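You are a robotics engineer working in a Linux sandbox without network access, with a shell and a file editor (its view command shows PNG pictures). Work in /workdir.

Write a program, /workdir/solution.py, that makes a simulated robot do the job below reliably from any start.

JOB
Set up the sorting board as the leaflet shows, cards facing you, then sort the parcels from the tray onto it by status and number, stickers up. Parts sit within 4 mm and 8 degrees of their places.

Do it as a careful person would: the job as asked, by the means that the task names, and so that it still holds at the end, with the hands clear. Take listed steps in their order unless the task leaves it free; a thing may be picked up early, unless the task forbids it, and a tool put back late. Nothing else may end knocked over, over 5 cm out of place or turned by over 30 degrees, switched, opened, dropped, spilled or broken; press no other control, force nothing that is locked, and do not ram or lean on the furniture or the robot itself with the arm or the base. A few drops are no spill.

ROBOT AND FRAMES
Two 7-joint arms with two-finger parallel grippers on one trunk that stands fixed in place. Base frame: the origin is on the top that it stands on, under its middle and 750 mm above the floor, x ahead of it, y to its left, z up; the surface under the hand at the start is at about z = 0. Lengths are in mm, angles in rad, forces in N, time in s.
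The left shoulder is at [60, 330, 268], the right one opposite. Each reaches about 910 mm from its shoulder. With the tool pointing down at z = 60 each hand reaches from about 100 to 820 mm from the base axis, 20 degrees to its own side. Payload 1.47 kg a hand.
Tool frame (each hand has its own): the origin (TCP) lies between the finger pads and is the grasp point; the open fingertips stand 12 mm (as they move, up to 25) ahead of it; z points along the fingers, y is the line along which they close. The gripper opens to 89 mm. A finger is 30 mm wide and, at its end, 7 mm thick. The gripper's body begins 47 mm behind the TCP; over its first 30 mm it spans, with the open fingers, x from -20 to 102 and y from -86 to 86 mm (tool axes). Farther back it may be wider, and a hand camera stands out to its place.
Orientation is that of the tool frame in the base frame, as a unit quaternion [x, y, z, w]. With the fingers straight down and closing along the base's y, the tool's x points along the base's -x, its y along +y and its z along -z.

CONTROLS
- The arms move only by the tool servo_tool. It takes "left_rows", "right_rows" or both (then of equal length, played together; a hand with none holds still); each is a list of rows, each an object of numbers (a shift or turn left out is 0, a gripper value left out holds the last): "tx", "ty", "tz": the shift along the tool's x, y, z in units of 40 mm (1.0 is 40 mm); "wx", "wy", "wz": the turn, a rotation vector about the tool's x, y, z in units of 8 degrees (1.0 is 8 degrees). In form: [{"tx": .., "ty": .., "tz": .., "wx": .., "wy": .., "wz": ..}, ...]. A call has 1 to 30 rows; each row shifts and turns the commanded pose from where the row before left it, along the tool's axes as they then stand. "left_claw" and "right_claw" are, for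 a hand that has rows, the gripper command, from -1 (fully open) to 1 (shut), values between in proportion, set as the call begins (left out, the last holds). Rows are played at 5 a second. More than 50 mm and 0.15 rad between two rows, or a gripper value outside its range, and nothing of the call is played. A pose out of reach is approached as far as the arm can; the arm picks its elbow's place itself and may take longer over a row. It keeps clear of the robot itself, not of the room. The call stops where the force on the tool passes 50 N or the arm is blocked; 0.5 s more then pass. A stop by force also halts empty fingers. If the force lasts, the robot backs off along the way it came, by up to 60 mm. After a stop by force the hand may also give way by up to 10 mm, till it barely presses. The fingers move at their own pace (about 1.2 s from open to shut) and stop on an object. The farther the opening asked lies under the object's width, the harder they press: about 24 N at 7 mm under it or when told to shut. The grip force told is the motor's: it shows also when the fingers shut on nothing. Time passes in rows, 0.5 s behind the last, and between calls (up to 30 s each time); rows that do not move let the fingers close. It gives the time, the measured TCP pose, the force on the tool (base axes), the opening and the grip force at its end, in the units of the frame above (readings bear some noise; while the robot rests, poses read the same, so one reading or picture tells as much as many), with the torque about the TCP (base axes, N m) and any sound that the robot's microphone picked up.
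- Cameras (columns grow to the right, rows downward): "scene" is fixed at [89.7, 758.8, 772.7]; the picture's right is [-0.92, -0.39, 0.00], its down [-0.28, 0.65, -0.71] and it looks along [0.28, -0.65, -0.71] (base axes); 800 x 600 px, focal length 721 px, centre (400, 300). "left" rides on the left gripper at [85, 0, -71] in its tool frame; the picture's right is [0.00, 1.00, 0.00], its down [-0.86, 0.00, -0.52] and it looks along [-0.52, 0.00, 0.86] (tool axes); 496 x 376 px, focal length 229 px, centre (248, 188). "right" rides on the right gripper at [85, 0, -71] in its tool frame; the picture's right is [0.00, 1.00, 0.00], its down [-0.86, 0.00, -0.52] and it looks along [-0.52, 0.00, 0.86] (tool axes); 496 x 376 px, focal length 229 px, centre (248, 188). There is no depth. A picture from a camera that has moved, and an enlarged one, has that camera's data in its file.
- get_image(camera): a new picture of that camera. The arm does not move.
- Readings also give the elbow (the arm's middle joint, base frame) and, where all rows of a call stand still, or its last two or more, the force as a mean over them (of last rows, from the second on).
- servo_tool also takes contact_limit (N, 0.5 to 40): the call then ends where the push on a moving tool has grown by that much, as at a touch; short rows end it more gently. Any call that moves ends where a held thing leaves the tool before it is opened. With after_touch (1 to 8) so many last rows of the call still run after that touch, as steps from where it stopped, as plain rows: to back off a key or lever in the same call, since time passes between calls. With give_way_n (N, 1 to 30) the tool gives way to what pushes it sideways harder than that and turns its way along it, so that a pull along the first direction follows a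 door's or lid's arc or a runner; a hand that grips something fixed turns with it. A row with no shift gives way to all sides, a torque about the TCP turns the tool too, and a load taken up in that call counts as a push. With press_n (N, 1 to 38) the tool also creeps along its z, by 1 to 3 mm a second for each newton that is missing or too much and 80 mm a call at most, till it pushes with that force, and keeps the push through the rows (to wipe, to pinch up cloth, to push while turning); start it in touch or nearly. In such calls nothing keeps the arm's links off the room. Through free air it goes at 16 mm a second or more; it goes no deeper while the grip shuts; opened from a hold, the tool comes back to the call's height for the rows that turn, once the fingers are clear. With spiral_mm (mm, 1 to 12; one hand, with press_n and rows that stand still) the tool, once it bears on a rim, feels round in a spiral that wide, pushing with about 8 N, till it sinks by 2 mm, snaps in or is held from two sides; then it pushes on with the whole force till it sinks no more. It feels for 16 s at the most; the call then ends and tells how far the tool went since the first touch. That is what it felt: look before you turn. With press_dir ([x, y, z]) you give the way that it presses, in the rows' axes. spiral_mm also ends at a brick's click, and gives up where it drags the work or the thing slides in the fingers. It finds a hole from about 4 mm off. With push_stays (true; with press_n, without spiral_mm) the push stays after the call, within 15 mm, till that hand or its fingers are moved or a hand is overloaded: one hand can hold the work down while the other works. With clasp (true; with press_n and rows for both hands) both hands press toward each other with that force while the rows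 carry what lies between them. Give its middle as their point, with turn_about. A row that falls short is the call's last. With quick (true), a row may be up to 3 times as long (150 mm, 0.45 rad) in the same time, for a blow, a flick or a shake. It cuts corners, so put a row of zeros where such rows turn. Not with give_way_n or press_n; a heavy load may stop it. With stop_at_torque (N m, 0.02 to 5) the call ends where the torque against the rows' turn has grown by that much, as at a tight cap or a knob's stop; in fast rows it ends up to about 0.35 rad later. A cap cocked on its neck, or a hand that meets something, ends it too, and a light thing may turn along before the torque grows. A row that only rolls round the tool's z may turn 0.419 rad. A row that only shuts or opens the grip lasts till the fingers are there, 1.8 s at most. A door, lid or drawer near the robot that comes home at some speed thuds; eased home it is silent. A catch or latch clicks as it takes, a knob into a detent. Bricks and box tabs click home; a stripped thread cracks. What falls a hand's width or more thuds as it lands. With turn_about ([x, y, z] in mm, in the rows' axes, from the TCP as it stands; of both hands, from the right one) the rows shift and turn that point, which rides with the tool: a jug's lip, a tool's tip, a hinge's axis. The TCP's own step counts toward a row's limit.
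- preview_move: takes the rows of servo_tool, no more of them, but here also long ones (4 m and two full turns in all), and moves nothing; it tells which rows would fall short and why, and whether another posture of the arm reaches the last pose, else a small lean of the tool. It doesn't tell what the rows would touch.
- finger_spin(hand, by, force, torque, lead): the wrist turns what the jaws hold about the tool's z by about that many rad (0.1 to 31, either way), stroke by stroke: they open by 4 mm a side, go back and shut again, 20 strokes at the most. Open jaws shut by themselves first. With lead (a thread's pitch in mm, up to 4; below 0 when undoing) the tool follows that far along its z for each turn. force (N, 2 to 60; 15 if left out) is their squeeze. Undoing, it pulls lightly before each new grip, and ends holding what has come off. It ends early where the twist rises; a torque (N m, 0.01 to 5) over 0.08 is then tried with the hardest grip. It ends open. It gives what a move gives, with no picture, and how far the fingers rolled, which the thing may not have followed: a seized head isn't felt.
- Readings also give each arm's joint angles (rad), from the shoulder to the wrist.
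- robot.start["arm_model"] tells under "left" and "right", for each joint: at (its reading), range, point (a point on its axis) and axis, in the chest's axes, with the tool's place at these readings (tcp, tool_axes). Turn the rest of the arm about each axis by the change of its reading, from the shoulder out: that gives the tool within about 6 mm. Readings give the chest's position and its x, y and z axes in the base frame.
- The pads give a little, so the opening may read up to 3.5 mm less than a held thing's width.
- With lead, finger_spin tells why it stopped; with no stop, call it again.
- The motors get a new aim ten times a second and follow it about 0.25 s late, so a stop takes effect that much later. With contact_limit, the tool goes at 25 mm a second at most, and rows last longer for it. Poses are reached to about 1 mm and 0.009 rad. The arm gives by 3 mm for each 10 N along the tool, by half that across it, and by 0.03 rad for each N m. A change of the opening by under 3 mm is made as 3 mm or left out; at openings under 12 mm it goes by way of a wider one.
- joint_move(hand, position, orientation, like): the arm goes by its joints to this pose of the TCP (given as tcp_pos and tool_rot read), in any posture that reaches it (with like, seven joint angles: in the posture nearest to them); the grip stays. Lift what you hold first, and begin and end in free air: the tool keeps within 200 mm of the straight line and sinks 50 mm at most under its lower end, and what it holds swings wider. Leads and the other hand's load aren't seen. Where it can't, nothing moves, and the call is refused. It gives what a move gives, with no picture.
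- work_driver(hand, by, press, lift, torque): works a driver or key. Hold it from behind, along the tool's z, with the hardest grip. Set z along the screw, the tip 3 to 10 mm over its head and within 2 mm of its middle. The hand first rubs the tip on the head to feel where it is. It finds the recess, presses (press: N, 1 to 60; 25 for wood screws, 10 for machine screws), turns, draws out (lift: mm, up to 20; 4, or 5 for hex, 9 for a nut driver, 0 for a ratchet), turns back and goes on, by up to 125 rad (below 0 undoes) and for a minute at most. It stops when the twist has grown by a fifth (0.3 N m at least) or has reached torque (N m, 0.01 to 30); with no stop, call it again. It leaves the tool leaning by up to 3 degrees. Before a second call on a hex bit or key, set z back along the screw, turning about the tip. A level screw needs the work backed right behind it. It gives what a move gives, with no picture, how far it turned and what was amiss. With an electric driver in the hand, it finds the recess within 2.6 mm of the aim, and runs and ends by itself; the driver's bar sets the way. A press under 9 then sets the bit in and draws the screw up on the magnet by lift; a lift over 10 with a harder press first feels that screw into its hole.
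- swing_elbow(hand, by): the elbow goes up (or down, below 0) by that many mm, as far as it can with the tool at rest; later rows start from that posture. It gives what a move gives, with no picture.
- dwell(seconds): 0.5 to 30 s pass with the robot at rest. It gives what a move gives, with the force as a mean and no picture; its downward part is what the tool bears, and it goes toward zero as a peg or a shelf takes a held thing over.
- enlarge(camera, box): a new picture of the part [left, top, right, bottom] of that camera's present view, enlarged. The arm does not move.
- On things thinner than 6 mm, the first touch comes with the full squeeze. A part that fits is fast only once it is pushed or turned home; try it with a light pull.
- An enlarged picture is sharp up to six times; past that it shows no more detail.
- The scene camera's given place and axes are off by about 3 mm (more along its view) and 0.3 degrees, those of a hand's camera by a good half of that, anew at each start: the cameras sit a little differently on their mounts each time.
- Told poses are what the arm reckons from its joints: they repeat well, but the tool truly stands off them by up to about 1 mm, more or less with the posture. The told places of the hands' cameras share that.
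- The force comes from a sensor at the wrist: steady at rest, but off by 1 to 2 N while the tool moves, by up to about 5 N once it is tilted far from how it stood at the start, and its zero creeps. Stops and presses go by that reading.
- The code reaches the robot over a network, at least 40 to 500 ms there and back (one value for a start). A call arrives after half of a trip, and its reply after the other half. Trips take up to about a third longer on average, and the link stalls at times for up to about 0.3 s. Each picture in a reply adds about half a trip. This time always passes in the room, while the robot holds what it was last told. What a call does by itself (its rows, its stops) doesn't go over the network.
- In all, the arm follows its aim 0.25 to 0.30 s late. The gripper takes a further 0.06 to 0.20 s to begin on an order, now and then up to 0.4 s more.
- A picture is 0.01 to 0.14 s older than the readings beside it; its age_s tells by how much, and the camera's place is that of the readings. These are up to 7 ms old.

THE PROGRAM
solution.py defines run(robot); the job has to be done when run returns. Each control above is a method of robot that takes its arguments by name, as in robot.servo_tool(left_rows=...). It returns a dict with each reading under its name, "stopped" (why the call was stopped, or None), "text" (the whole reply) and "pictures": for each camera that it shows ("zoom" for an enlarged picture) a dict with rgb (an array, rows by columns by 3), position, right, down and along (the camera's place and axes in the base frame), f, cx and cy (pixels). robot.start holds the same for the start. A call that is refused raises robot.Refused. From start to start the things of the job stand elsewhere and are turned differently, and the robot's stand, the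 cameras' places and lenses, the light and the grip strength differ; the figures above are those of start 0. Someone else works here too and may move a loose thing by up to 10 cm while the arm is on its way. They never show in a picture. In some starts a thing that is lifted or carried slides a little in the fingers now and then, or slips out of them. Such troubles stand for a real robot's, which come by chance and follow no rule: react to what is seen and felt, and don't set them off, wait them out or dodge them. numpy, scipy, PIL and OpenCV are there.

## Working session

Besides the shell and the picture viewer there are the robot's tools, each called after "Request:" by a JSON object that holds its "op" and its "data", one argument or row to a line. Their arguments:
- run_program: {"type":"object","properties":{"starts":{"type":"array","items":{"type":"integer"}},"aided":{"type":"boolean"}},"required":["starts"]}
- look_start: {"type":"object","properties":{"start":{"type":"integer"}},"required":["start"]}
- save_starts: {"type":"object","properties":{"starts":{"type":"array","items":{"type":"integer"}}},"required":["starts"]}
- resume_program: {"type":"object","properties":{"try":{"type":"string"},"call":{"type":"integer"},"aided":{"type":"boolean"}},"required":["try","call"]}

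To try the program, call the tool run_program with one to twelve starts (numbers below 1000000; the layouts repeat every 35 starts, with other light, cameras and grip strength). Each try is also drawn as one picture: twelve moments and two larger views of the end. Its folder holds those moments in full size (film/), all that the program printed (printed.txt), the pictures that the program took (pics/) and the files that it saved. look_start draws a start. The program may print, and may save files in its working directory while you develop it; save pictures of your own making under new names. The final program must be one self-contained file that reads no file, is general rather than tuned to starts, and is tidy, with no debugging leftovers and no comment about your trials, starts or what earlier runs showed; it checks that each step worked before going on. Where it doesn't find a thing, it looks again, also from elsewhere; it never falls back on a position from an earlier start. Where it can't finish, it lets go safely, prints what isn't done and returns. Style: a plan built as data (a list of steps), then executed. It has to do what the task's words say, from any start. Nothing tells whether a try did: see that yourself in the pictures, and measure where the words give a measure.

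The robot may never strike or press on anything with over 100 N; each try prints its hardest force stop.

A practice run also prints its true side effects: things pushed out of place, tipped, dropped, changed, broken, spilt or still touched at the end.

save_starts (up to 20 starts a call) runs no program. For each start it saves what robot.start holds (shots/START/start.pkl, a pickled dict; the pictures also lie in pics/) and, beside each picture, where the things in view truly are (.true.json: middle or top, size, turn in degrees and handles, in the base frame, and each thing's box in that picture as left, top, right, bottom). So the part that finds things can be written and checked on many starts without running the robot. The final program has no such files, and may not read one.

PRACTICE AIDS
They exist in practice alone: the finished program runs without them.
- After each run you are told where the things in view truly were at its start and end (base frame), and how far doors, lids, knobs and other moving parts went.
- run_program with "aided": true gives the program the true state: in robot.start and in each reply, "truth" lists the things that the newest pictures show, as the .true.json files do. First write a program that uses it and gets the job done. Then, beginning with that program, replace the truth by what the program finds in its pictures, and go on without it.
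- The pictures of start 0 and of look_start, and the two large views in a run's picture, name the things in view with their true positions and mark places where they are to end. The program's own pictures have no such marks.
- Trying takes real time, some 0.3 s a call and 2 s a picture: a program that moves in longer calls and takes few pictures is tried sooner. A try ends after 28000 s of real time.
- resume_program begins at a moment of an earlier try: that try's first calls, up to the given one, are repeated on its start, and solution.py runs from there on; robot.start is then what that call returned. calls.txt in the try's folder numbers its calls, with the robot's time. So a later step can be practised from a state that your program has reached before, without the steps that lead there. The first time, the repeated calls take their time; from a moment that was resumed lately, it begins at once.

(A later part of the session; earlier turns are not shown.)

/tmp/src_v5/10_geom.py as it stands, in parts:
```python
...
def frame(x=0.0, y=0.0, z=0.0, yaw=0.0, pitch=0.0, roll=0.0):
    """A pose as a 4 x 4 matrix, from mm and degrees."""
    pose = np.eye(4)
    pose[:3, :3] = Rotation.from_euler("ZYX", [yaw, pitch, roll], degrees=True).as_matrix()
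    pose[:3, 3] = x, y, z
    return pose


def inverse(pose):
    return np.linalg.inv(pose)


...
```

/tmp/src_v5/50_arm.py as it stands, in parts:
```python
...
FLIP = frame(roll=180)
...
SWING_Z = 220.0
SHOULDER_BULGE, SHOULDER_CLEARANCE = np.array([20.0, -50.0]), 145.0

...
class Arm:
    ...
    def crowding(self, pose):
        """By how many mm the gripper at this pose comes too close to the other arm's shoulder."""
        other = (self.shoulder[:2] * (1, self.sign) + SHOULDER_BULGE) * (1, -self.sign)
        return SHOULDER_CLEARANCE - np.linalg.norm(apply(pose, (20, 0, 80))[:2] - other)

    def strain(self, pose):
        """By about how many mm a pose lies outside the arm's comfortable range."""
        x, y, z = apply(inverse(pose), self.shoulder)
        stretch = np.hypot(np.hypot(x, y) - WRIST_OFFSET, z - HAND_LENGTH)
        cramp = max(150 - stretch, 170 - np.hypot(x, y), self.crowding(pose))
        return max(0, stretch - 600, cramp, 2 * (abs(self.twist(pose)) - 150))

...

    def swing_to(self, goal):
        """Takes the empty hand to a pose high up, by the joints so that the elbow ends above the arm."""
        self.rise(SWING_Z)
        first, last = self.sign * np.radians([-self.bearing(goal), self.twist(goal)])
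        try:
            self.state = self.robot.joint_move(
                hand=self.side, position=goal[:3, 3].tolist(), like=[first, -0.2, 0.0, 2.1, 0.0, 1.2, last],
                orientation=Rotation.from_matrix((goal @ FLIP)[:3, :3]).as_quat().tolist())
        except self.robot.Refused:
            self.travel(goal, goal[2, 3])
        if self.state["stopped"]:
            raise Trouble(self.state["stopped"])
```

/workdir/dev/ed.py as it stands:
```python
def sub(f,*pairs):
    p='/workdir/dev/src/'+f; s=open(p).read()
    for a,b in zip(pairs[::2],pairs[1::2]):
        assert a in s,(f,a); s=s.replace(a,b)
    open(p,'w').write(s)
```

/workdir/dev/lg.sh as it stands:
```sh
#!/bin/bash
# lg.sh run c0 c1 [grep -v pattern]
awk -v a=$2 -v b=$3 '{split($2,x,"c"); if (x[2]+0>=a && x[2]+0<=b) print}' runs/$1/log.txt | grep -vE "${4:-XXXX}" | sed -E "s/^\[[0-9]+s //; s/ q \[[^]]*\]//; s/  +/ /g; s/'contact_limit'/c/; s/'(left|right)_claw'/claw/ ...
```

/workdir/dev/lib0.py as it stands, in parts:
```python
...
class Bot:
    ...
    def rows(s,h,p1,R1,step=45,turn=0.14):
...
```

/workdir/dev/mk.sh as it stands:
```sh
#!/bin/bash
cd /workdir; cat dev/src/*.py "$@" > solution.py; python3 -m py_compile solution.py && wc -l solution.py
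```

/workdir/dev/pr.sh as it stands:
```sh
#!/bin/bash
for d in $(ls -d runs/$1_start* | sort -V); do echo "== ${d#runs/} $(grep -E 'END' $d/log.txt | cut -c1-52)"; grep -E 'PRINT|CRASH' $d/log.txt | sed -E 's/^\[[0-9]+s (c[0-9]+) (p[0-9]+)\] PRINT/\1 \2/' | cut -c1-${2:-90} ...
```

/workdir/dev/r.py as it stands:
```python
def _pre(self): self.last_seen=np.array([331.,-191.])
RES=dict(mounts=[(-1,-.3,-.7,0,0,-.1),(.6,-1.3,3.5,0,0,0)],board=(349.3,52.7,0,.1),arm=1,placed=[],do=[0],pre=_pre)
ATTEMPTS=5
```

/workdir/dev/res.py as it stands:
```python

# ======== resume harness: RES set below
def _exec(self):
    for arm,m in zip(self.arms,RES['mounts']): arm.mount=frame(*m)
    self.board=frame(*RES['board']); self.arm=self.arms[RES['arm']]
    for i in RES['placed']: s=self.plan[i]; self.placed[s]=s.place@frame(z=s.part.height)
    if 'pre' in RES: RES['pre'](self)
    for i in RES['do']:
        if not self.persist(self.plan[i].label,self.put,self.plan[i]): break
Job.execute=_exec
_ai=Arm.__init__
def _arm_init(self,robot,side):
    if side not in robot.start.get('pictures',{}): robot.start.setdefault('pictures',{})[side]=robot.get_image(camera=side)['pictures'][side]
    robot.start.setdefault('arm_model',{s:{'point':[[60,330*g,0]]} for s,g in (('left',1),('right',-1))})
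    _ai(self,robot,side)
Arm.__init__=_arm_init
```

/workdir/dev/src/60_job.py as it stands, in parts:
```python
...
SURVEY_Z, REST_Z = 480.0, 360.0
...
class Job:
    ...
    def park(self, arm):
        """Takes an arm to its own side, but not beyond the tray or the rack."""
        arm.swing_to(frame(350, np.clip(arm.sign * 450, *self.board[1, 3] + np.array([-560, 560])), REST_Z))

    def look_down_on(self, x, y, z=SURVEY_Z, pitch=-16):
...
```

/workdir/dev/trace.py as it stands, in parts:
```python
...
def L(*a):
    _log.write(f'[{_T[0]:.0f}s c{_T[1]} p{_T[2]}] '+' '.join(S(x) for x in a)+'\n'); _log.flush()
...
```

```bash
cd /workdir; dev/pr.sh 039 110; grep -E "would meet" runs/039_*/log.txt | sed -E 's/ F \[.*q / /; s/out of reach, approached as far as the arm can//; s/\[[- .0-9]*\]//' | cut -c1-200 | head
```

```text
== 039_start140 [1191s c751 p286] END real 1722.16 cpu 95.80 09:20:4
c472 p159 green parcel 1: the green parcel 1 isn't where it was
c574 p193 red parcel 1: stopped in row 1 (left hand): the held thing left the tool; the commanded pose is now 
c607 p205 red parcel 1: it doesn't sit in its place
c751 p286 Done.
== 039_start141 [964s c686 p260] END real 1491.34 cpu 86.74 09:20:45
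c686 p260 Done.
== 039_start142 [1091s c760 p284] END real 1632.84 cpu 95.64 09:20:2
c344 p113 yellow parcel 1: the fingers met something
c507 p167 blue parcel 3: the fingers met something
c760 p284 Done.
== 039_start143 [1351s c773 p287] END real 1952.84 cpu 95.07 09:19:5
c172 p56 divider 5: stopped in row 1 (right hand): the held thing left the tool; the commanded pose is now the
c630 p206 red parcel 1: stopped in row 5 (left hand): the held thing left the tool; the commanded pose is now 
c773 p287 Done.
== 039_start144 [1024s c686 p261] END real 1528.35 cpu 83.27 09:20:2
c686 p261 Done.
== 039_start145 [892s c684 p260] END real 1464.62 cpu 89.77 09:19:57
c684 p260 Done.
== 039_start146 [1402s c771 p292] END real 1888.10 cpu 92.03 09:20:2
c607 p204 red parcel 2: stopped in row 20 (left hand): the held thing left the tool; the commanded pose is now
c635 p213 red parcel 2: the fingers met something
c655 p220 red parcel 2: stopped in row 5 (left hand): the held thing left the tool; the commanded pose is now 
c771 p292 Done.
== 039_start147 [1092s c817 p309] END real 1725.75 cpu 108.22 09:20:
c275 p92 blue card: it doesn't sit in its place
c817 p309 Done.
== 039_start148 [976s c687 p261] END real 1541.45 cpu 83.08 09:19:57
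c687 p261 Done.
== 039_start151 [1164s c720 p269] END real 1703.72 cpu 88.60 09:20:4
c720 p269 Done.
== 039_start167 [1082s c780 p296] END real 1689.35 cpu 100.11 09:19:
c369 p123 yellow parcel 3: the right arm doesn't reach
c378 p127 yellow parcel 3: the board can't be made out
c397 p134 yellow parcel 3: the right arm doesn't reach
c406 p138 yellow parcel 3: the board can't be made out
c426 p145 yellow parcel 3: the fingers missed the yellow parcel 3
c472 p161 blue parcel 1: the blue parcel 1 isn't where it was
c780 p296 Done.
== 039_start169 [1038s c751 p288] END real 1579.48 cpu 91.28 09:20:4
c230 p77 blue card: stopped in row 5 (right hand): the held thing left the tool; the commanded pose is now the
c456 p155 blue parcel 2: stopped in row 4 (left hand): the held thing left the tool; the commanded pose is now
c497 p171 blue parcel 3: the blue parcel 3 isn't where it was
c751 p288 Done.
runs/039_start147/log.txt:[919s c660 p226]       . s l 26  <200.9 -237.8 144.8 -0.1 -0.3 0.0>  left hand : row 24 (row 24: the arm would meet the other arm; short by 17.0 mm and 0.0 rad)
runs/039_start147/log.txt:[937s c672 p228]       . s l 9  <226.8 -237.9 291.3 0.1 -39.0 -0.0>  left hand : row 7 (row 7: the arm would meet the other arm; short by 9.0 mm and 0.0 rad)
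runs/039_start151/log.txt:[123s c75 p23]       . s r 16  <38.6 -23.7 300.2 3.1 -23.5 -0.3>  right hand : row 14 (row 14: the arm would meet the robot's body; short by 2.0 mm and 0.052 rad)
runs/039_start151/log.txt:[370s c225 p73]       . s r 2  <128.9 133.5 159.9 2.3 0.1 0.2>  right hand : row 1 (row 1: the arm would meet the other arm; short by 17.0 mm and 0.0 rad)
runs/039_start151/log.txt:[1085s c637 p209]       . s l 10  <54.5 -26.4 299.8 0.1 -24.2 -0.1>  left hand : row 8 (row 8: the arm would meet the robot's body; short by 19.0 mm and 0.0 rad)
runs/039_start167/log.txt:[535s c362 p122]       . s r 2  <197.8 342.6 121.4 -0.1 -9.9 -0.2>  right hand : row 1 (row 1: the arm would meet the other arm; short by 20.0 mm and 0.0 rad)
runs/039_start167/log.txt:[538s c365 p123]       . s r 2  <197.9 342.6 121.3 -0.1 -9.9 -0.2>  right hand : row 1 (row 1: the arm would meet the other arm; short by 40.0 mm and 0.0 rad)
runs/039_start167/log.txt:[538s c366 p123]       . s r 2  <197.9 342.6 121.3 -0.1 -9.9 -0.2>  right hand : row 1 (row 1: the arm would meet the other arm; short by 40.0 mm and 0.0 rad)
runs/039_start167/log.txt:[539s c367 p123]       . s r 2  <197.9 342.6 121.3 -0.1 -9.9 -0.2>  right hand : row 1 (row 1: the arm would meet the other arm; short by 40.0 mm and 0.0 rad)
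runs/039_start167/log.txt:[542s c370 p123]       . s r 2  <197.8 341.8 134.9 -0.1 -9.8 -0.2>  right hand : row 1 (row 1: the arm would meet the other arm; short by 43.0 mm and 0.0 rad)
```

```bash
cd /workdir; W=190 dev/lg.sh 039_start167 351 445 "TRUTH| fit|claw" | sed -E 's/ F \[[^]]*\]//; s/hand out of reach, approached as far as the arm can: row [0-9]+//; s/(choose_grip|pick|lower|bfit|in_hand)([^<]*) <.*->/\1\2 ->/' | cut -c1-150; grep -h "choose_grip  yellow parcel 3" runs/0{13,14,15}_start27/log.txt runs/039_start169/log.txt | cut -c1-200
```

```text
c351 p116] . s l 2 <315.3 206.3 220.1 -0.8 7.1 -0.1> w 88.80 0
c352 p116] . j l 0 <265.1 205 299.8 0 -24.2 -0.1> w 88.80 0
c354 p118] bfit -> <323 55.6 -0.3 -0.9 0 0> [27 26 28 32] [30 30 64 68]
c355 p119] bfit -> <295.1 206 48.7 1.2 0 0> [10 10 5 5] [10 10 5 5]
c355 p119] inspect yellow parcel 2 True <0.9 0.7 -2.7 0.3 0 0> board <323 55.6 0 -0.9 0 0> sticker <-19.3 -0.7 0 1.8 0 0>
c355 p119] >> put yellow parcel 3
c356 p119] . j l 0 <347.7 455.7 388 0 -15.6 -0.1> w 88.80 0
c359 p122] bfit -> <180.5 342.7 49.8 -0.1 0.1 0.1> [10 10 5 5] [10 10 5 5]
c359 p122] find yellow parcel 3 -> (yellow parcel 3, <198 342.7 49.7 -0.1 0.1 0.1>)
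c359 p122] choose_grip yellow parcel 3 -> (18.90, right, <0 0 -8 0 -10 0>, 0)
c360 p122] . j l 0 <350.3 449.8 359.7 0.1 0.1 -0.1> w 88.80 0
c361 p122] . s r 22 <198.1 341.6 133.3 -0.1 -9.9 -0.1> w 88.80 0
c362 p122] . s r 2 <197.8 342.6 121.4 -0.1 -9.9 -0.2> w 88.80 0 right  (row 1: the arm would meet the other arm; s
c363 p123] bfit -> <183.3 343.3 51.5 0 -0.3 0> [10 10 5 5] [10 10 5 5]
c365 p123] . s r 2 <197.9 342.6 121.3 -0.1 -9.9 -0.2> w 64.00 0 right  (row 1: the arm would meet the other arm; s
c366 p123] . s r 2 <197.9 342.6 121.3 -0.1 -9.9 -0.2> w 64.00 0 right  (row 1: the arm would meet the other arm; s
c367 p123] . s r 2 <197.9 342.6 121.3 -0.1 -9.9 -0.2> w 64.00 0 right  (row 1: the arm would meet the other arm; s
c368 p123] . s r 1 <197.7 341.7 134.4 -0.1 -9.8 -0.2> w 64.00 0
c369 p123] PRINT yellow parcel 3: the right arm doesn't reach
c369 p123] >> put yellow parcel 3
c370 p123] . s r 2 <197.8 341.8 134.9 -0.1 -9.8 -0.2> w 88.80 0 right  (row 1: the arm would meet the other arm; s
c370 p123] REFUSED joint_move it found no way there; nothing moved
c371 p123] . s r 4 <197.8 341.8 134.9 -0.1 -9.8 -0.2> w 88.80 0 right  (row 1: the arm would meet the other arm; s
c372 p123] . s r 8 <197.8 341.8 134.9 -0.1 -9.8 -0.2> w 88.80 0 right  (row 1: the arm would meet the other arm; s
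c374 p125] bfit -> <324.9 55.4 0 -1 0 0> [0 0 0 0] [0 2 4 3]
c375 p125] . s r 2 <197.8 341.8 134.9 -0.1 -9.8 -0.2> w 88.80 0 right  (row 1: the arm would meet the other arm; s
c376 p125] . j r 0 <347.9 55.7 388.5 -0.1 -16 -0.1> w 88.80 0
c378 p127] search_board -> <324.9 55.8 0 -0.9 0 0>
c378 p127] bfit -> <324.9 55.9 0.4 -0.9 0 0.1> [49 45 60 72] [ 56 55 118 128]
c378 p127] PRINT yellow parcel 3: the board can't be made out
c378 p127] >> put yellow parcel 3
c378 p127] REFUSED joint_move it found no way there; nothing moved
c379 p127] . s r 9 <224.2 207 292 0.2 -39 0> w 88.80 0 right  (row 7: the arm would meet the other arm; short by 1
c381 p129] bfit -> <324.7 55.8 0.1 -0.9 0 0> [32 27 29 31] [37 33 64 68]
c382 p130] bfit -> <215.2 207.5 62.9 -0.9 0 0> [0 0 0 0] [0 0 0 0]
c382 p130] inspect yellow parcel 3 False board <324.7 55.8 0 -0.9 0 0> sticker <-15.8 0 0 0 0 0>
c383 p130] . j r 0 <349.8 -450.3 360.6 -0.1 -0.2 0> w 88.80 0
c384 p130] . j l 0 <347.5 342.4 388.7 -0.1 -15.9 -0.1> w 88.80 0
c387 p133] bfit -> <180.5 343.4 49.5 -0.1 -0.1 0> [10 10 5 5] [10 10 5 5]
c387 p133] find yellow parcel 3 -> (yellow parcel 3, <196.3 343.4 49.6 -0.1 -0.1 0>)
c387 p133] choose_grip yellow parcel 3 -> (19.35, right, <0 0 -8 0 -10 0>, 0)
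c388 p133] . j l 0 <350 450.7 359.7 0 0 -0.3> w 88.80 0
c389 p133] . s r 22 <201.9 338.6 136 -0.3 -9.8 -0.1> w 88.80 0 right  (row 20: the arm would meet the other arm; 
c390 p133] . s r 2 <198.9 341.3 119 -0.2 -9.8 0> w 88.80 0 right  (row 1: the arm would meet the other arm; short 
c391 p134] bfit -> <183.5 343.4 51.4 -0.1 -0.3 0> [10 10 5 5] [10 10 5 5]
c393 p134] . s r 2 <198.9 341.3 119.1 0.3 -9.6 0> w 64.00 0 right  (row 1: the arm would meet the other arm; short
c394 p134] . s r 2 <198.9 341.3 119.1 0.3 -9.6 0> w 64.00 0 right  (row 1: the arm would meet the other arm; short
c395 p134] . s r 2 <198.9 341.3 119.1 0.3 -9.6 0> w 64.00 0 right  (row 1: the arm would meet the other arm; short
c396 p134] . s r 1 <197.9 341 133.4 0.3 -9.6 0> w 64.00 0
c397 p134] PRINT yellow parcel 3: the right arm doesn't reach
c397 p134] >> put yellow parcel 3
c398 p134] . s r 2 <198.3 341.1 133.8 0.3 -9.6 0> w 88.80 0 right  (row 1: the arm would meet the other arm; short
c398 p134] REFUSED joint_move it found no way there; nothing moved
c399 p134] . s r 4 <198.3 341.1 133.8 0.3 -9.6 0> w 88.80 0 right  (row 1: the arm would meet the other arm; short
c400 p134] . s r 8 <198.4 341.1 133.8 0.3 -9.6 0> w 88.80 0 right  (row 1: the arm would meet the other arm; short
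c402 p136] bfit -> <324.9 55.4 0 -1 0 0> [0 0 0 0] [0 2 4 3]
c403 p136] . s r 2 <198.3 341.1 133.8 0.3 -9.6 0> w 88.80 0 right  (row 1: the arm would meet the other arm; short
c404 p136] . j r 0 <347.8 56.1 388.4 -0.2 -16.1 0> w 88.80 0
c406 p138] search_board -> <324.8 55.4 0 -0.9 0 0>
c406 p138] bfit -> <324.8 55.4 0.2 -0.9 0 0> [49 48 60 71] [ 56 60 116 127]
c406 p138] PRINT yellow parcel 3: the board can't be made out
c406 p138] >> put yellow parcel 3
c406 p138] REFUSED joint_move it found no way there; nothing moved
c407 p138] . s r 9 <223.3 205.6 292 0 -38.7 0> w 88.80 0 right  (row 7: the arm would meet the other arm; short by
c409 p140] bfit -> <324.9 55.8 -0.1 -0.9 0 0> [32 25 29 31] [37 32 64 68]
c410 p141] bfit -> <215.3 207.5 62.8 -0.9 0 0> [0 0 0 0] [0 0 0 0]
c410 p141] inspect yellow parcel 3 False board <324.9 55.8 0 -0.9 0 0> sticker <-15.8 0 0 0 0 0>
c411 p141] . j r 0 <349.7 -450.8 360.2 0 -0.2 0.1> w 88.80 0
c412 p141] . j l 0 <347.5 342.8 388.2 0.1 -15.9 0.3> w 88.80 0
c415 p144] bfit -> <180.5 343.6 50.1 -0.1 0.1 0> [10 10 5 5] [10 10 5 5]
c415 p144] find yellow parcel 3 -> (yellow parcel 3, <196.3 343.5 50.1 -0.1 0.1 0>)
c415 p144] choose_grip yellow parcel 3 -> (24.83, right, <0 0 -8 0 0 0>, 0)
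c416 p144] . j l 0 <349.4 450.6 359.8 -0.1 -0.2 -0.2> w 88.80 0
c417 p144] . s r 22 <194.8 343.1 132.9 -0.1 0.2 -0.5> w 88.80 0
c418 p144] . s r 2 <197 343.4 102 -0.1 -0.1 0.1> w 88.80 0
c419 p145] bfit -> <183.7 343.4 51.7 -0.1 0 -0.1> [10 10 5 5] [10 10 5 5]
c421 p145] . s r 2 <199.6 343.5 81.8 -0.1 0.3 0> w 64.00 0
c422 p145] . s r 9 {c: 6} <199.5 343.6 82.2 -0.1 0.3 0> w 64.00 0 right  (row 1: the arm would meet the other arm; s
c425 p145] . s r 3 <199.1 343.6 134.7 -0.1 0.3 0.1> w 8.00 0
c426 p145] PRINT yellow parcel 3: the fingers missed the yellow parcel 3
c426 p145] >> put yellow parcel 3
c427 p145] . s r 2 <199 343.9 220.1 -0.1 0.2 0> w 88.80 0
c427 p145] REFUSED joint_move it found no way there; nothing moved
c428 p145] . s r 2 <199.5 342.7 238.5 0.1 0.1 0.1> w 88.80 0 right  (row 1: the arm is stretched; short by 17 mm a
c429 p145] . s r 8 <221.4 215.6 288.9 -0.2 -36.1 0.3> w 88.80 0 right  (row 6: the arm would meet the other arm; s
c431 p147] bfit -> <325 55.8 -0.2 -0.9 0 0> [27 24 45 26] [32 31 81 64]
c432 p148] bfit -> <227.1 209 63 85.9 0 0> [0 0 0 0] [0 0 0 0]
c432 p148] inspect yellow parcel 3 False board <325 55.8 0 -0.9 0 0> sticker <-15.8 0 0 0 0 0>
c433 p148] . j r 0 <350.6 -450.3 360.3 0 0.2 0.2> w 88.80 0
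c434 p148] . j l 0 <347.7 343.7 388.5 -0.2 -16.1 0.3> w 88.80 0
c437 p151] bfit -> <180.7 343.3 49.7 -0.2 -0.2 0> [10 10 5 5] [10 10 5 5]
c437 p151] find yellow parcel 3 -> (yellow parcel 3, <196.4 343.3 49.7 -0.2 -0.2 0>)
c437 p151] choose_grip yellow parcel 3 -> (24.19, right, <0 0 -8 0 0 0>, 0)
c438 p151] . j l 0 <349.6 450.2 359.5 0.1 0 0> w 88.80 0
c439 p151] . s r 22 <196.5 342.3 131.3 -0.2 -0.3 -0.1> w 88.80 0
c440 p151] . s r 2 <197 343.2 101 -0.2 -0.3 -0.1> w 88.80 0
c441 p152] bfit -> <183.5 343.6 51.8 0 -0.3 0> [10 10 5 5] [10 10 5 5]
c443 p152] . s r 2 <199.3 343.7 82.1 0.3 0.1 -0.1> w 64.00 0
c444 p152] . s r 9 {c: 6} <199.4 343.5 43.7 -0.3 0.1 -0.1> w 64.00 0
c445 p152] pick yellow parcel 3 -> <199.4 343.6 51.9 0 0 0>
[550s c385 p134]    choose_grip  yellow parcel 3 <197.8 292.0 50.4 -0.3 0.0 -0.0> -> (5.60, right, <0.0 0.0 -8.0 0.0 7.0 0.0>, 0)grep: runs/014_start27/log.txt: No such file or directory
grep: runs/015_start27/log.txt: No such file or directory
```

```bash
cd /workdir; cat > dev/probe.py <<'E'

def _exec(self):
    import re
    rob=self.robot
    def prev(arm,goals):
        poses=[arm.pose]+goals; rows=[]
        for b,a in zip(poses,poses[1:]):
            ch=inverse(b@FLIP)@a@FLIP
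            v=[*ch[:3,3]/40,*Rotation.from_matrix(ch[:3,:3]).as_rotvec(degrees=True)/8]
            rows.append(dict(zip(("tx","ty","tz","wx","wy","wz"),map(float,v))))
        t=rob.r.preview_move(**{arm.side+'_rows':rows})['text']; m=re.search(r'row (\d+)',t)
        if not m: return None
        return int(m[1])-1,re.search(r'\(row \d+: ([^;]*)',t)[1].replace('the arm would meet ','').replace(' at its end (1 is at the shoulder)','')
    arm=self.left; self.park(self.right)
    for ang in (-40,0,40):
        d=np.array([np.cos(np.radians(ang)),np.sin(np.radians(ang))])
        arm.swing_to(frame(*(arm.shoulder[:2]+290*d),230))
        for lean in (0,7,14):
            out=[]
            for z in (33,60,100,150):
                rs=(260,*range(235,90,-5)); r=prev(arm,[frame(*(arm.shoulder[:2]+r*d),z,0,lean) for r in rs])
                out.append(r and (rs[r[0]],r[1],round(arm.strain(frame(*(arm.shoulder[:2]+rs[r[0]]*d),z,0,lean)))))
            L('OWN',ang,lean,out)
    arm,other=self.right,self.left
    for goal,like in ((frame(350,450,360),[0,-.2,-.4,2.1,0,1.2,-.4]),(frame(350,450,360),[.6,-.2,-1,2.1,0,1.2,-.4]),(frame(450,480,400),[.3,0,-.7,1.7,0,1.5,-.4])):
        self.park(arm)
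        other.state=rob.joint_move(hand='left',position=goal[:3,3].tolist(),like=like,orientation=Rotation.from_matrix((goal@FLIP)[:3,:3]).as_quat().tolist())
        arm.swing_to(frame(330,60,230))
        for z in (45,100,150):
            out=[]
            for y in (150,200,250,300,340):
                xs=range(240,90,-5); r=prev(arm,[frame(x,y,z) for x in xs]); out.append(r and (xs[r[0]],r[1][:9]))
            L('ZONE',z,out)
Job.execute=_exec
E
echo "RES={}" > dev/r.py; dev/mk.sh dev/trace.py dev/res.py dev/r.py dev/probe.py
```

```text
1445 solution.py
```

Request:
{"op": "resume_program", "data": {
  "try": "039_start167",
  "call": 4
}}

```text
start 167: the program ran to its end; ended at 45 s after 96 calls; force stops 0; side effects: none; picture: runs/040_start167/film.png
truly, at the start (base frame, mm): sorting board middle [324.0, 55.0, 16.0], turned -91.0 degrees; short divider middle [292.0, -209.0, 31.0], turned -89.0 degrees; short divider middle [292.0, -243.0, 31.0], turned -89.0 degrees; short divider middle [293.0, -277.0, 31.0], turned -89.0 degrees; short divider middle [293.0, -311.0, 31.0], turned -89.0 degrees; short divider middle [294.0, -345.0, 31.0], turned -89.0 degrees; lane card middle [499.0, -317.0, 43.0], turned -89.0 degrees; lane card middle [459.0, -230.0, 43.0], turned -89.0 degrees; lane card middle [497.0, -229.0, 43.0], turned -89.0 degrees; lane card middle [461.0, -318.0, 43.0], turned -89.0 degrees; small parcel middle [411.0, 343.0, 25.0], turned -91.0 degrees; small parcel middle [199.0, 499.0, 22.0], turned -86.0 degrees; small parcel middle [199.0, 343.0, 28.0], turned -91.0 degrees; small parcel middle [411.0, 421.0, 25.0], turned -94.0 degrees; small parcel middle [411.0, 577.0, 21.0], turned -93.0 degrees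; small parcel middle [305.0, 499.0, 27.0], turned -88.0 degrees
truly, at the end (base frame, mm): sorting board middle [324.0, 55.0, 16.0], turned -91.0 degrees; short divider middle [292.0, -209.0, 31.0], turned -89.0 degrees; short divider middle [292.0, -243.0, 31.0], turned -89.0 degrees; short divider middle [293.0, -277.0, 31.0], turned -89.0 degrees; short divider middle [293.0, -311.0, 31.0], turned -89.0 degrees; short divider middle [294.0, -345.0, 31.0], turned -89.0 degrees; lane card middle [499.0, -317.0, 43.0], turned -89.0 degrees; lane card middle [459.0, -230.0, 43.0], turned -89.0 degrees; lane card middle [497.0, -229.0, 43.0], turned -89.0 degrees; lane card middle [461.0, -318.0, 43.0], turned -89.0 degrees; small parcel middle [411.0, 343.0, 25.0], turned -91.0 degrees; small parcel middle [199.0, 499.0, 22.0], turned -86.0 degrees; small parcel middle [199.0, 343.0, 28.0], turned -91.0 degrees; small parcel middle [411.0, 421.0, 25.0], turned -94.0 degrees; small parcel middle [411.0, 577.0, 21.0], turned -93.0 degrees; small parcel middle [305.0, 499.0, 27.0], turned -88.0 degrees
```

```bash
cd /workdir; grep -vE "fit| j r" runs/040_start167/log.txt | sed -E 's/ F \[[^]]*\]//; s/^\[[^]]*\]//' | cut -c1-200
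```

```text
       . j l 0  <282.0 143.5 229.6 -0.1 0.1 -0.0> w 88.80 0 q [  0.4  -0.7   0.2   2.6   0.1   1.2   0.6 -69.  379.  532. ]
 OWN -40 0 ((170, joint 4, 55), (160, joint 2, 4, 57), (135, joint 2, 4, 51), (115, the robot's body, 55))
 OWN -40 7 ((145, joint 4, 55), (130, joint 2, 4, 59), (115, the robot's body, 44), (105, the robot's body, 54))
 OWN -40 14 ((120, the robot's body, 52), (120, the robot's body, 43), (110, the robot's body, 29), (105, the robot's body, 44))
       . j l 0  <350.3 330.7 229.9 -0.1 -0.1 -0.2> w 88.80 0 q [  0.4  -0.7  -0.4   2.6  -0.2   1.2   0.2 -67.  408.  526. ]
 OWN 0 0 ((170, joint 4, 55), (160, joint 2, 4, 57), (135, joint 2, 4, 51), (120, the robot's body, 50))
 OWN 0 7 ((140, the robot's body, 53), (125, joint 2, 4, 58), (110, the robot's body, 42), (115, the robot's body, 41))
 OWN 0 14 ((105, joint 4, 56), (105, the robot's body, 46), (100, the robot's body, 32), (95, the robot's body, 49))
       . j l 0  <282.2 516.9 230.2 -0.1 -0.2 -0.3> w 88.80 0 q [ -0.3  -0.7  -0.3   2.6  -0.2   1.2  -0.5 -80.  297.  529. ]
 OWN 40 0 ((170, joint 4, 55), (160, joint 2, 4, 57), (135, joint 2, 4, 51), (115, the robot's body, 55))
 OWN 40 7 ((145, the robot's body, 55), (130, joint 2, 4, 59), (120, the robot's body, 41), (110, the robot's body, 49))
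 OWN 40 14 ((120, the robot's body, 52), (120, the robot's body, 43), (115, the robot's body, 24), (110, the robot's body, 39))
       . j l 0  <350.3 449.9 360.0 0.1 0.1 0.1> w 88.80 0 q [ -0.3  -0.6  -0.1   2.2  -0.    1.5  -0.4 -45.  302.  545. ]
 ZONE 45 (None, (155, the other), (175, the other), (185, the robot), (185, the robot))
 ZONE 100 ((110, the other), (155, the other), (170, the other), (175, the other), (180, the other))
 ZONE 150 ((115, the other), (175, the other), (190, the other), (190, the other), (180, the other))
       . j l 0  <350.6 450.3 360.4 0.2 -0.1 0.2> w 88.80 0 q [  0.4  -0.7  -0.5   2.2  -0.3   1.6  -0.  -66.  414.  524. ]
 ZONE 45 (None, (115, the robot), (150, the robot), (180, the robot), (185, the robot))
 ZONE 100 (None, (110, the robot), (150, the robot), (180, the other), (180, the other))
 ZONE 150 (None, (115, the other), (155, the other), (180, the other), (185, the other))
       . j l 0  <449.9 480.1 400.0 0.2 0.1 -0.1> w 88.80 0 q [  0.3  -0.2  -0.6   1.7  -0.1   1.6  -0.3  49.  365.  563. ]
 ZONE 45 (None, (120, the robot), (150, the robot), (180, the robot), (185, the robot))
 ZONE 100 (None, (110, the robot), (150, the robot), (180, the other), (180, the other))
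 ZONE 150 (None, (120, the other), (160, the other), (180, the other), (185, the other))
 END real 78.59 cpu 0.55 09:55:17 {'get_image': array([2., 3., 0.]), 'joint_move': array([13., 20., 43.])}
```

```bash
cd /workdir/dev; python3 - <<'E'
from ed import sub
sub('50_arm.py','np.array([20.0, -50.0]), 145.0','np.array([20.0, -15.0]), 137.0',
'max(150 - stretch, 170 - np.hypot(x, y), self.crowding(pose))','max(122 - stretch, 160 - np.hypot(x, y), self.crowding(pose))',
'''    def swing_to(self, goal):
        """Takes the empty hand to a pose high up, by the joints so that the elbow ends above the arm."""
''','''    def swing_to(self, goal, shoulder_in=0.0):
        """Takes the empty hand to a pose high up, by the joints so that the elbow ends above the arm."""
''',
'''        try:
            self.state = self.robot.joint_move(
                hand=self.side, position=goal[:3, 3].tolist(), like=[first, -0.2, 0.0, 2.1, 0.0, 1.2, last],
''','''        posture = [first + shoulder_in, -0.2, -shoulder_in, 2.1, 0.0, 1.2, last]
        try:
            self.state = self.robot.joint_move(
                hand=self.side, position=goal[:3, 3].tolist(), like=posture,
''')
sub('60_job.py',
'''        """Takes an arm to its own side, but not beyond the tray or the rack."""
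        arm.swing_to(frame(350, np.clip(arm.sign * 450, *self.board[1, 3] + np.array([-560, 560])), REST_Z))
''','''        """Takes an arm to its own side, but not beyond the tray or the rack, with its shoulder out of the way."""
        y = np.clip(arm.sign * 450, self.board[1, 3] - 560, self.board[1, 3] + 560)
        arm.swing_to(frame(350, y, REST_Z), shoulder_in=1.0)
''')
E
cd ..; cat > dev/sh.sh <<'E'
#!/bin/bash
W=230 /workdir/dev/lg.sh $1 $2 $3 "${4:-TRUTH|XXXX}" | sed -E 's/ F \[[^]]*\]//; s/hand out of reach, approached as far as the arm can: row [0-9]+//; s/(choose_grip|pick|lower|fit|in_hand)([^<]*) <.*->/\1\2 ->/; s/ board <.*//' | cut -c1-${W:-140}
E
chmod +x dev/sh.sh; dev/sh.sh 039_start147 258 283 "claw|\. j"; echo; dev/sh.sh 039_start140 572 630 "claw|\. [js] | fit"
```

```text
c258 p87] . s r 9 {c: 6} <433.5 -487.6 70.4 -86.8 -0.2 0.2> w 24.30 0
c259 p87] pick blue card -> <433.6 -487.6 77.6 -86.8 0 0>
c260 p87] . s r 5 <433.2 -487.6 168.6 -86.8 -0.2 0.2> w 4.80 21
c261 p87] . s r 24 <431.4 -136.5 166.6 89.9 -0.2 -0.1> w 4.80 21
c262 p88] bfit -> <337 -186.7 -0.1 -0.2 -0.1 0> [36 28 18 60] [39 30 34 90]
c263 p88] . s r 5 <482.3 -137.9 167.6 89.8 -0.2 0.1> w 4.80 22
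c264 p89] bfit -> <482.9 -136.6 175 89.8 -0.1 0.1> [3 3 7 7] [6 3 7 7]
c264 p89] in_hand blue card -> <1.4 -0.6 7.4 0 0.2 0>
c265 p89] . s r 2 <481.3 -138 139.1 89.8 -0.2 0> w 4.80 21
c266 p89] . s r 9 {c: 6} <481.4 -139.1 99.8 89.8 -0.2 0.1> w 4.80 21
c267 p89] . s r 21 {c: 4} <481.8 -139.7 76.4 89.8 -0.2 0.1> w 4.80 21 stopped in row 18 TOUCH
c267 p89] lower -> -0.49
c269 p89] . s r 3 <481.4 -138.9 135.5 89.8 -0.2 0> w 22.80 0
c271 p89] . s r 2 <482.2 -138.4 219.9 89.8 -0.1 -0.1> w 88.70 0
c274 p91] bfit -> <336.7 -186 -0.3 -0.3 0 0.1> [52 42 54 54] [56 46 85 97]
c275 p92] fit -> (<482.4 -137.9 84.2 89.8 0 0>, ([ 3 3 0 24]))
c275 p92] inspect blue card False
c275 p92] PRINT blue card: it doesn't sit in its place
c275 p92] >> put blue card
c278 p94] bfit -> <336.7 -186.1 0 -0.2 0 0> [52 43 54 54] [56 47 87 96]
c279 p95] fit -> (<482.3 -138.1 84.2 89.7 0 0>, ([ 3 3 0 24]))
c279 p95] inspect blue card False
c283 p98] bfit -> <627 -238.8 -46.7 5.4 -11 0> [10 11 2 2] [10 11 2 2]
c283 p98] bfit -> <617 -233.3 -14.9 6.6 -34.9 -3> [10 11 3 3] [10 11 3 3]

c574 p193] PRINT red parcel 1: stopped in row 1 (left hand): the held thing left the tool; the commanded pose is now the measured one
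c574 p193] >> put red parcel 1
c578 p195] bfit -> <323.6 -97.3 0.8 -1.4 0 0> [22 16 22 35] [31 30 56 76]
c579 p196] bfit -> <373.1 -248.6 53.4 -1.4 0 0> [0 0 0 0] [0 0 0 0]
c579 p196] inspect red parcel 1 False
c583 p199] bfit -> <473 367.7 40.2 0.5 0.1 0.2> [10 10 5 5] [10 10 5 5]
c583 p199] find red parcel 1 -> (red parcel 1, <491.8 367.9 40.1 0.5 0.1 0.2>)
c583 p199] choose_grip red parcel 1 -> (3.64, left, <0 0 -7.1 0 0 0>, 0)
c586 p200] bfit -> <472.4 368.1 45.6 0.2 -13.4 0> [10 10 5 5] [10 10 5 5]
c590 p200] pick red parcel 1 -> <490.6 368.1 50 0.2 0 0>
c594 p201] bfit -> <324.4 -97 0.3 -1.4 0.1 0> [13 7 6 9] [15 17 37 43]
c596 p202] bfit -> <374.9 -248.3 145.3 0.3 -12 -0.3> [10 10 5 5] [10 10 5 5]
c596 p202] in_hand red parcel 1 -> <0.6 0 4.4 0 -12.2 0>
c599 p202] lower -> -6.67
c606 p204] bfit -> <323.8 -96.9 0.1 -1.4 0 0> [15 13 22 35] [24 27 56 75]
c607 p205] bfit -> <373.2 -248.8 52.1 1.3 0 0> [10 10 5 5] [10 10 5 5]
c607 p205] inspect red parcel 1 False
c607 p205] PRINT red parcel 1: it doesn't sit in its place
c607 p205] >> put red parcel 1
c610 p207] bfit -> <323.8 -96.9 0.2 -1.4 0 0> [16 12 22 36] [24 26 56 75]
c611 p208] bfit -> <373.2 -248.8 52.1 1.3 0 0> [10 10 5 5] [10 10 5 5]
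c611 p208] inspect red parcel 1 False
c616 p211] bfit -> <373.2 -248.5 49.8 1.5 0 0> [10 10 5 5] [10 10 5 5]
c616 p211] find red parcel 1 -> (red parcel 1, <392 -249.1 49.8 -0.7 0 0>)
c616 p211] choose_grip red parcel 1 -> (0.30, right, <0 0 -8 0 0 0>, 0)
c619 p212] bfit -> <372.6 -248.4 51.6 1.4 -0.1 0> [10 10 5 5] [10 10 5 5]
c623 p212] pick red parcel 1 -> <391.4 -249.1 51.6 -0.8 0 0>
c626 p213] bfit -> <323.5 -96.8 0.4 -1.2 -0.1 0> [14 12 9 10] [18 24 39 42]
c628 p214] bfit -> <370.7 -249.4 121.1 1.2 -6.3 -1> [10 10 5 5] [10 10 5 5]
c628 p214] in_hand red parcel 1 -> <-3.9 0 -11 0 -6.4 0>
```

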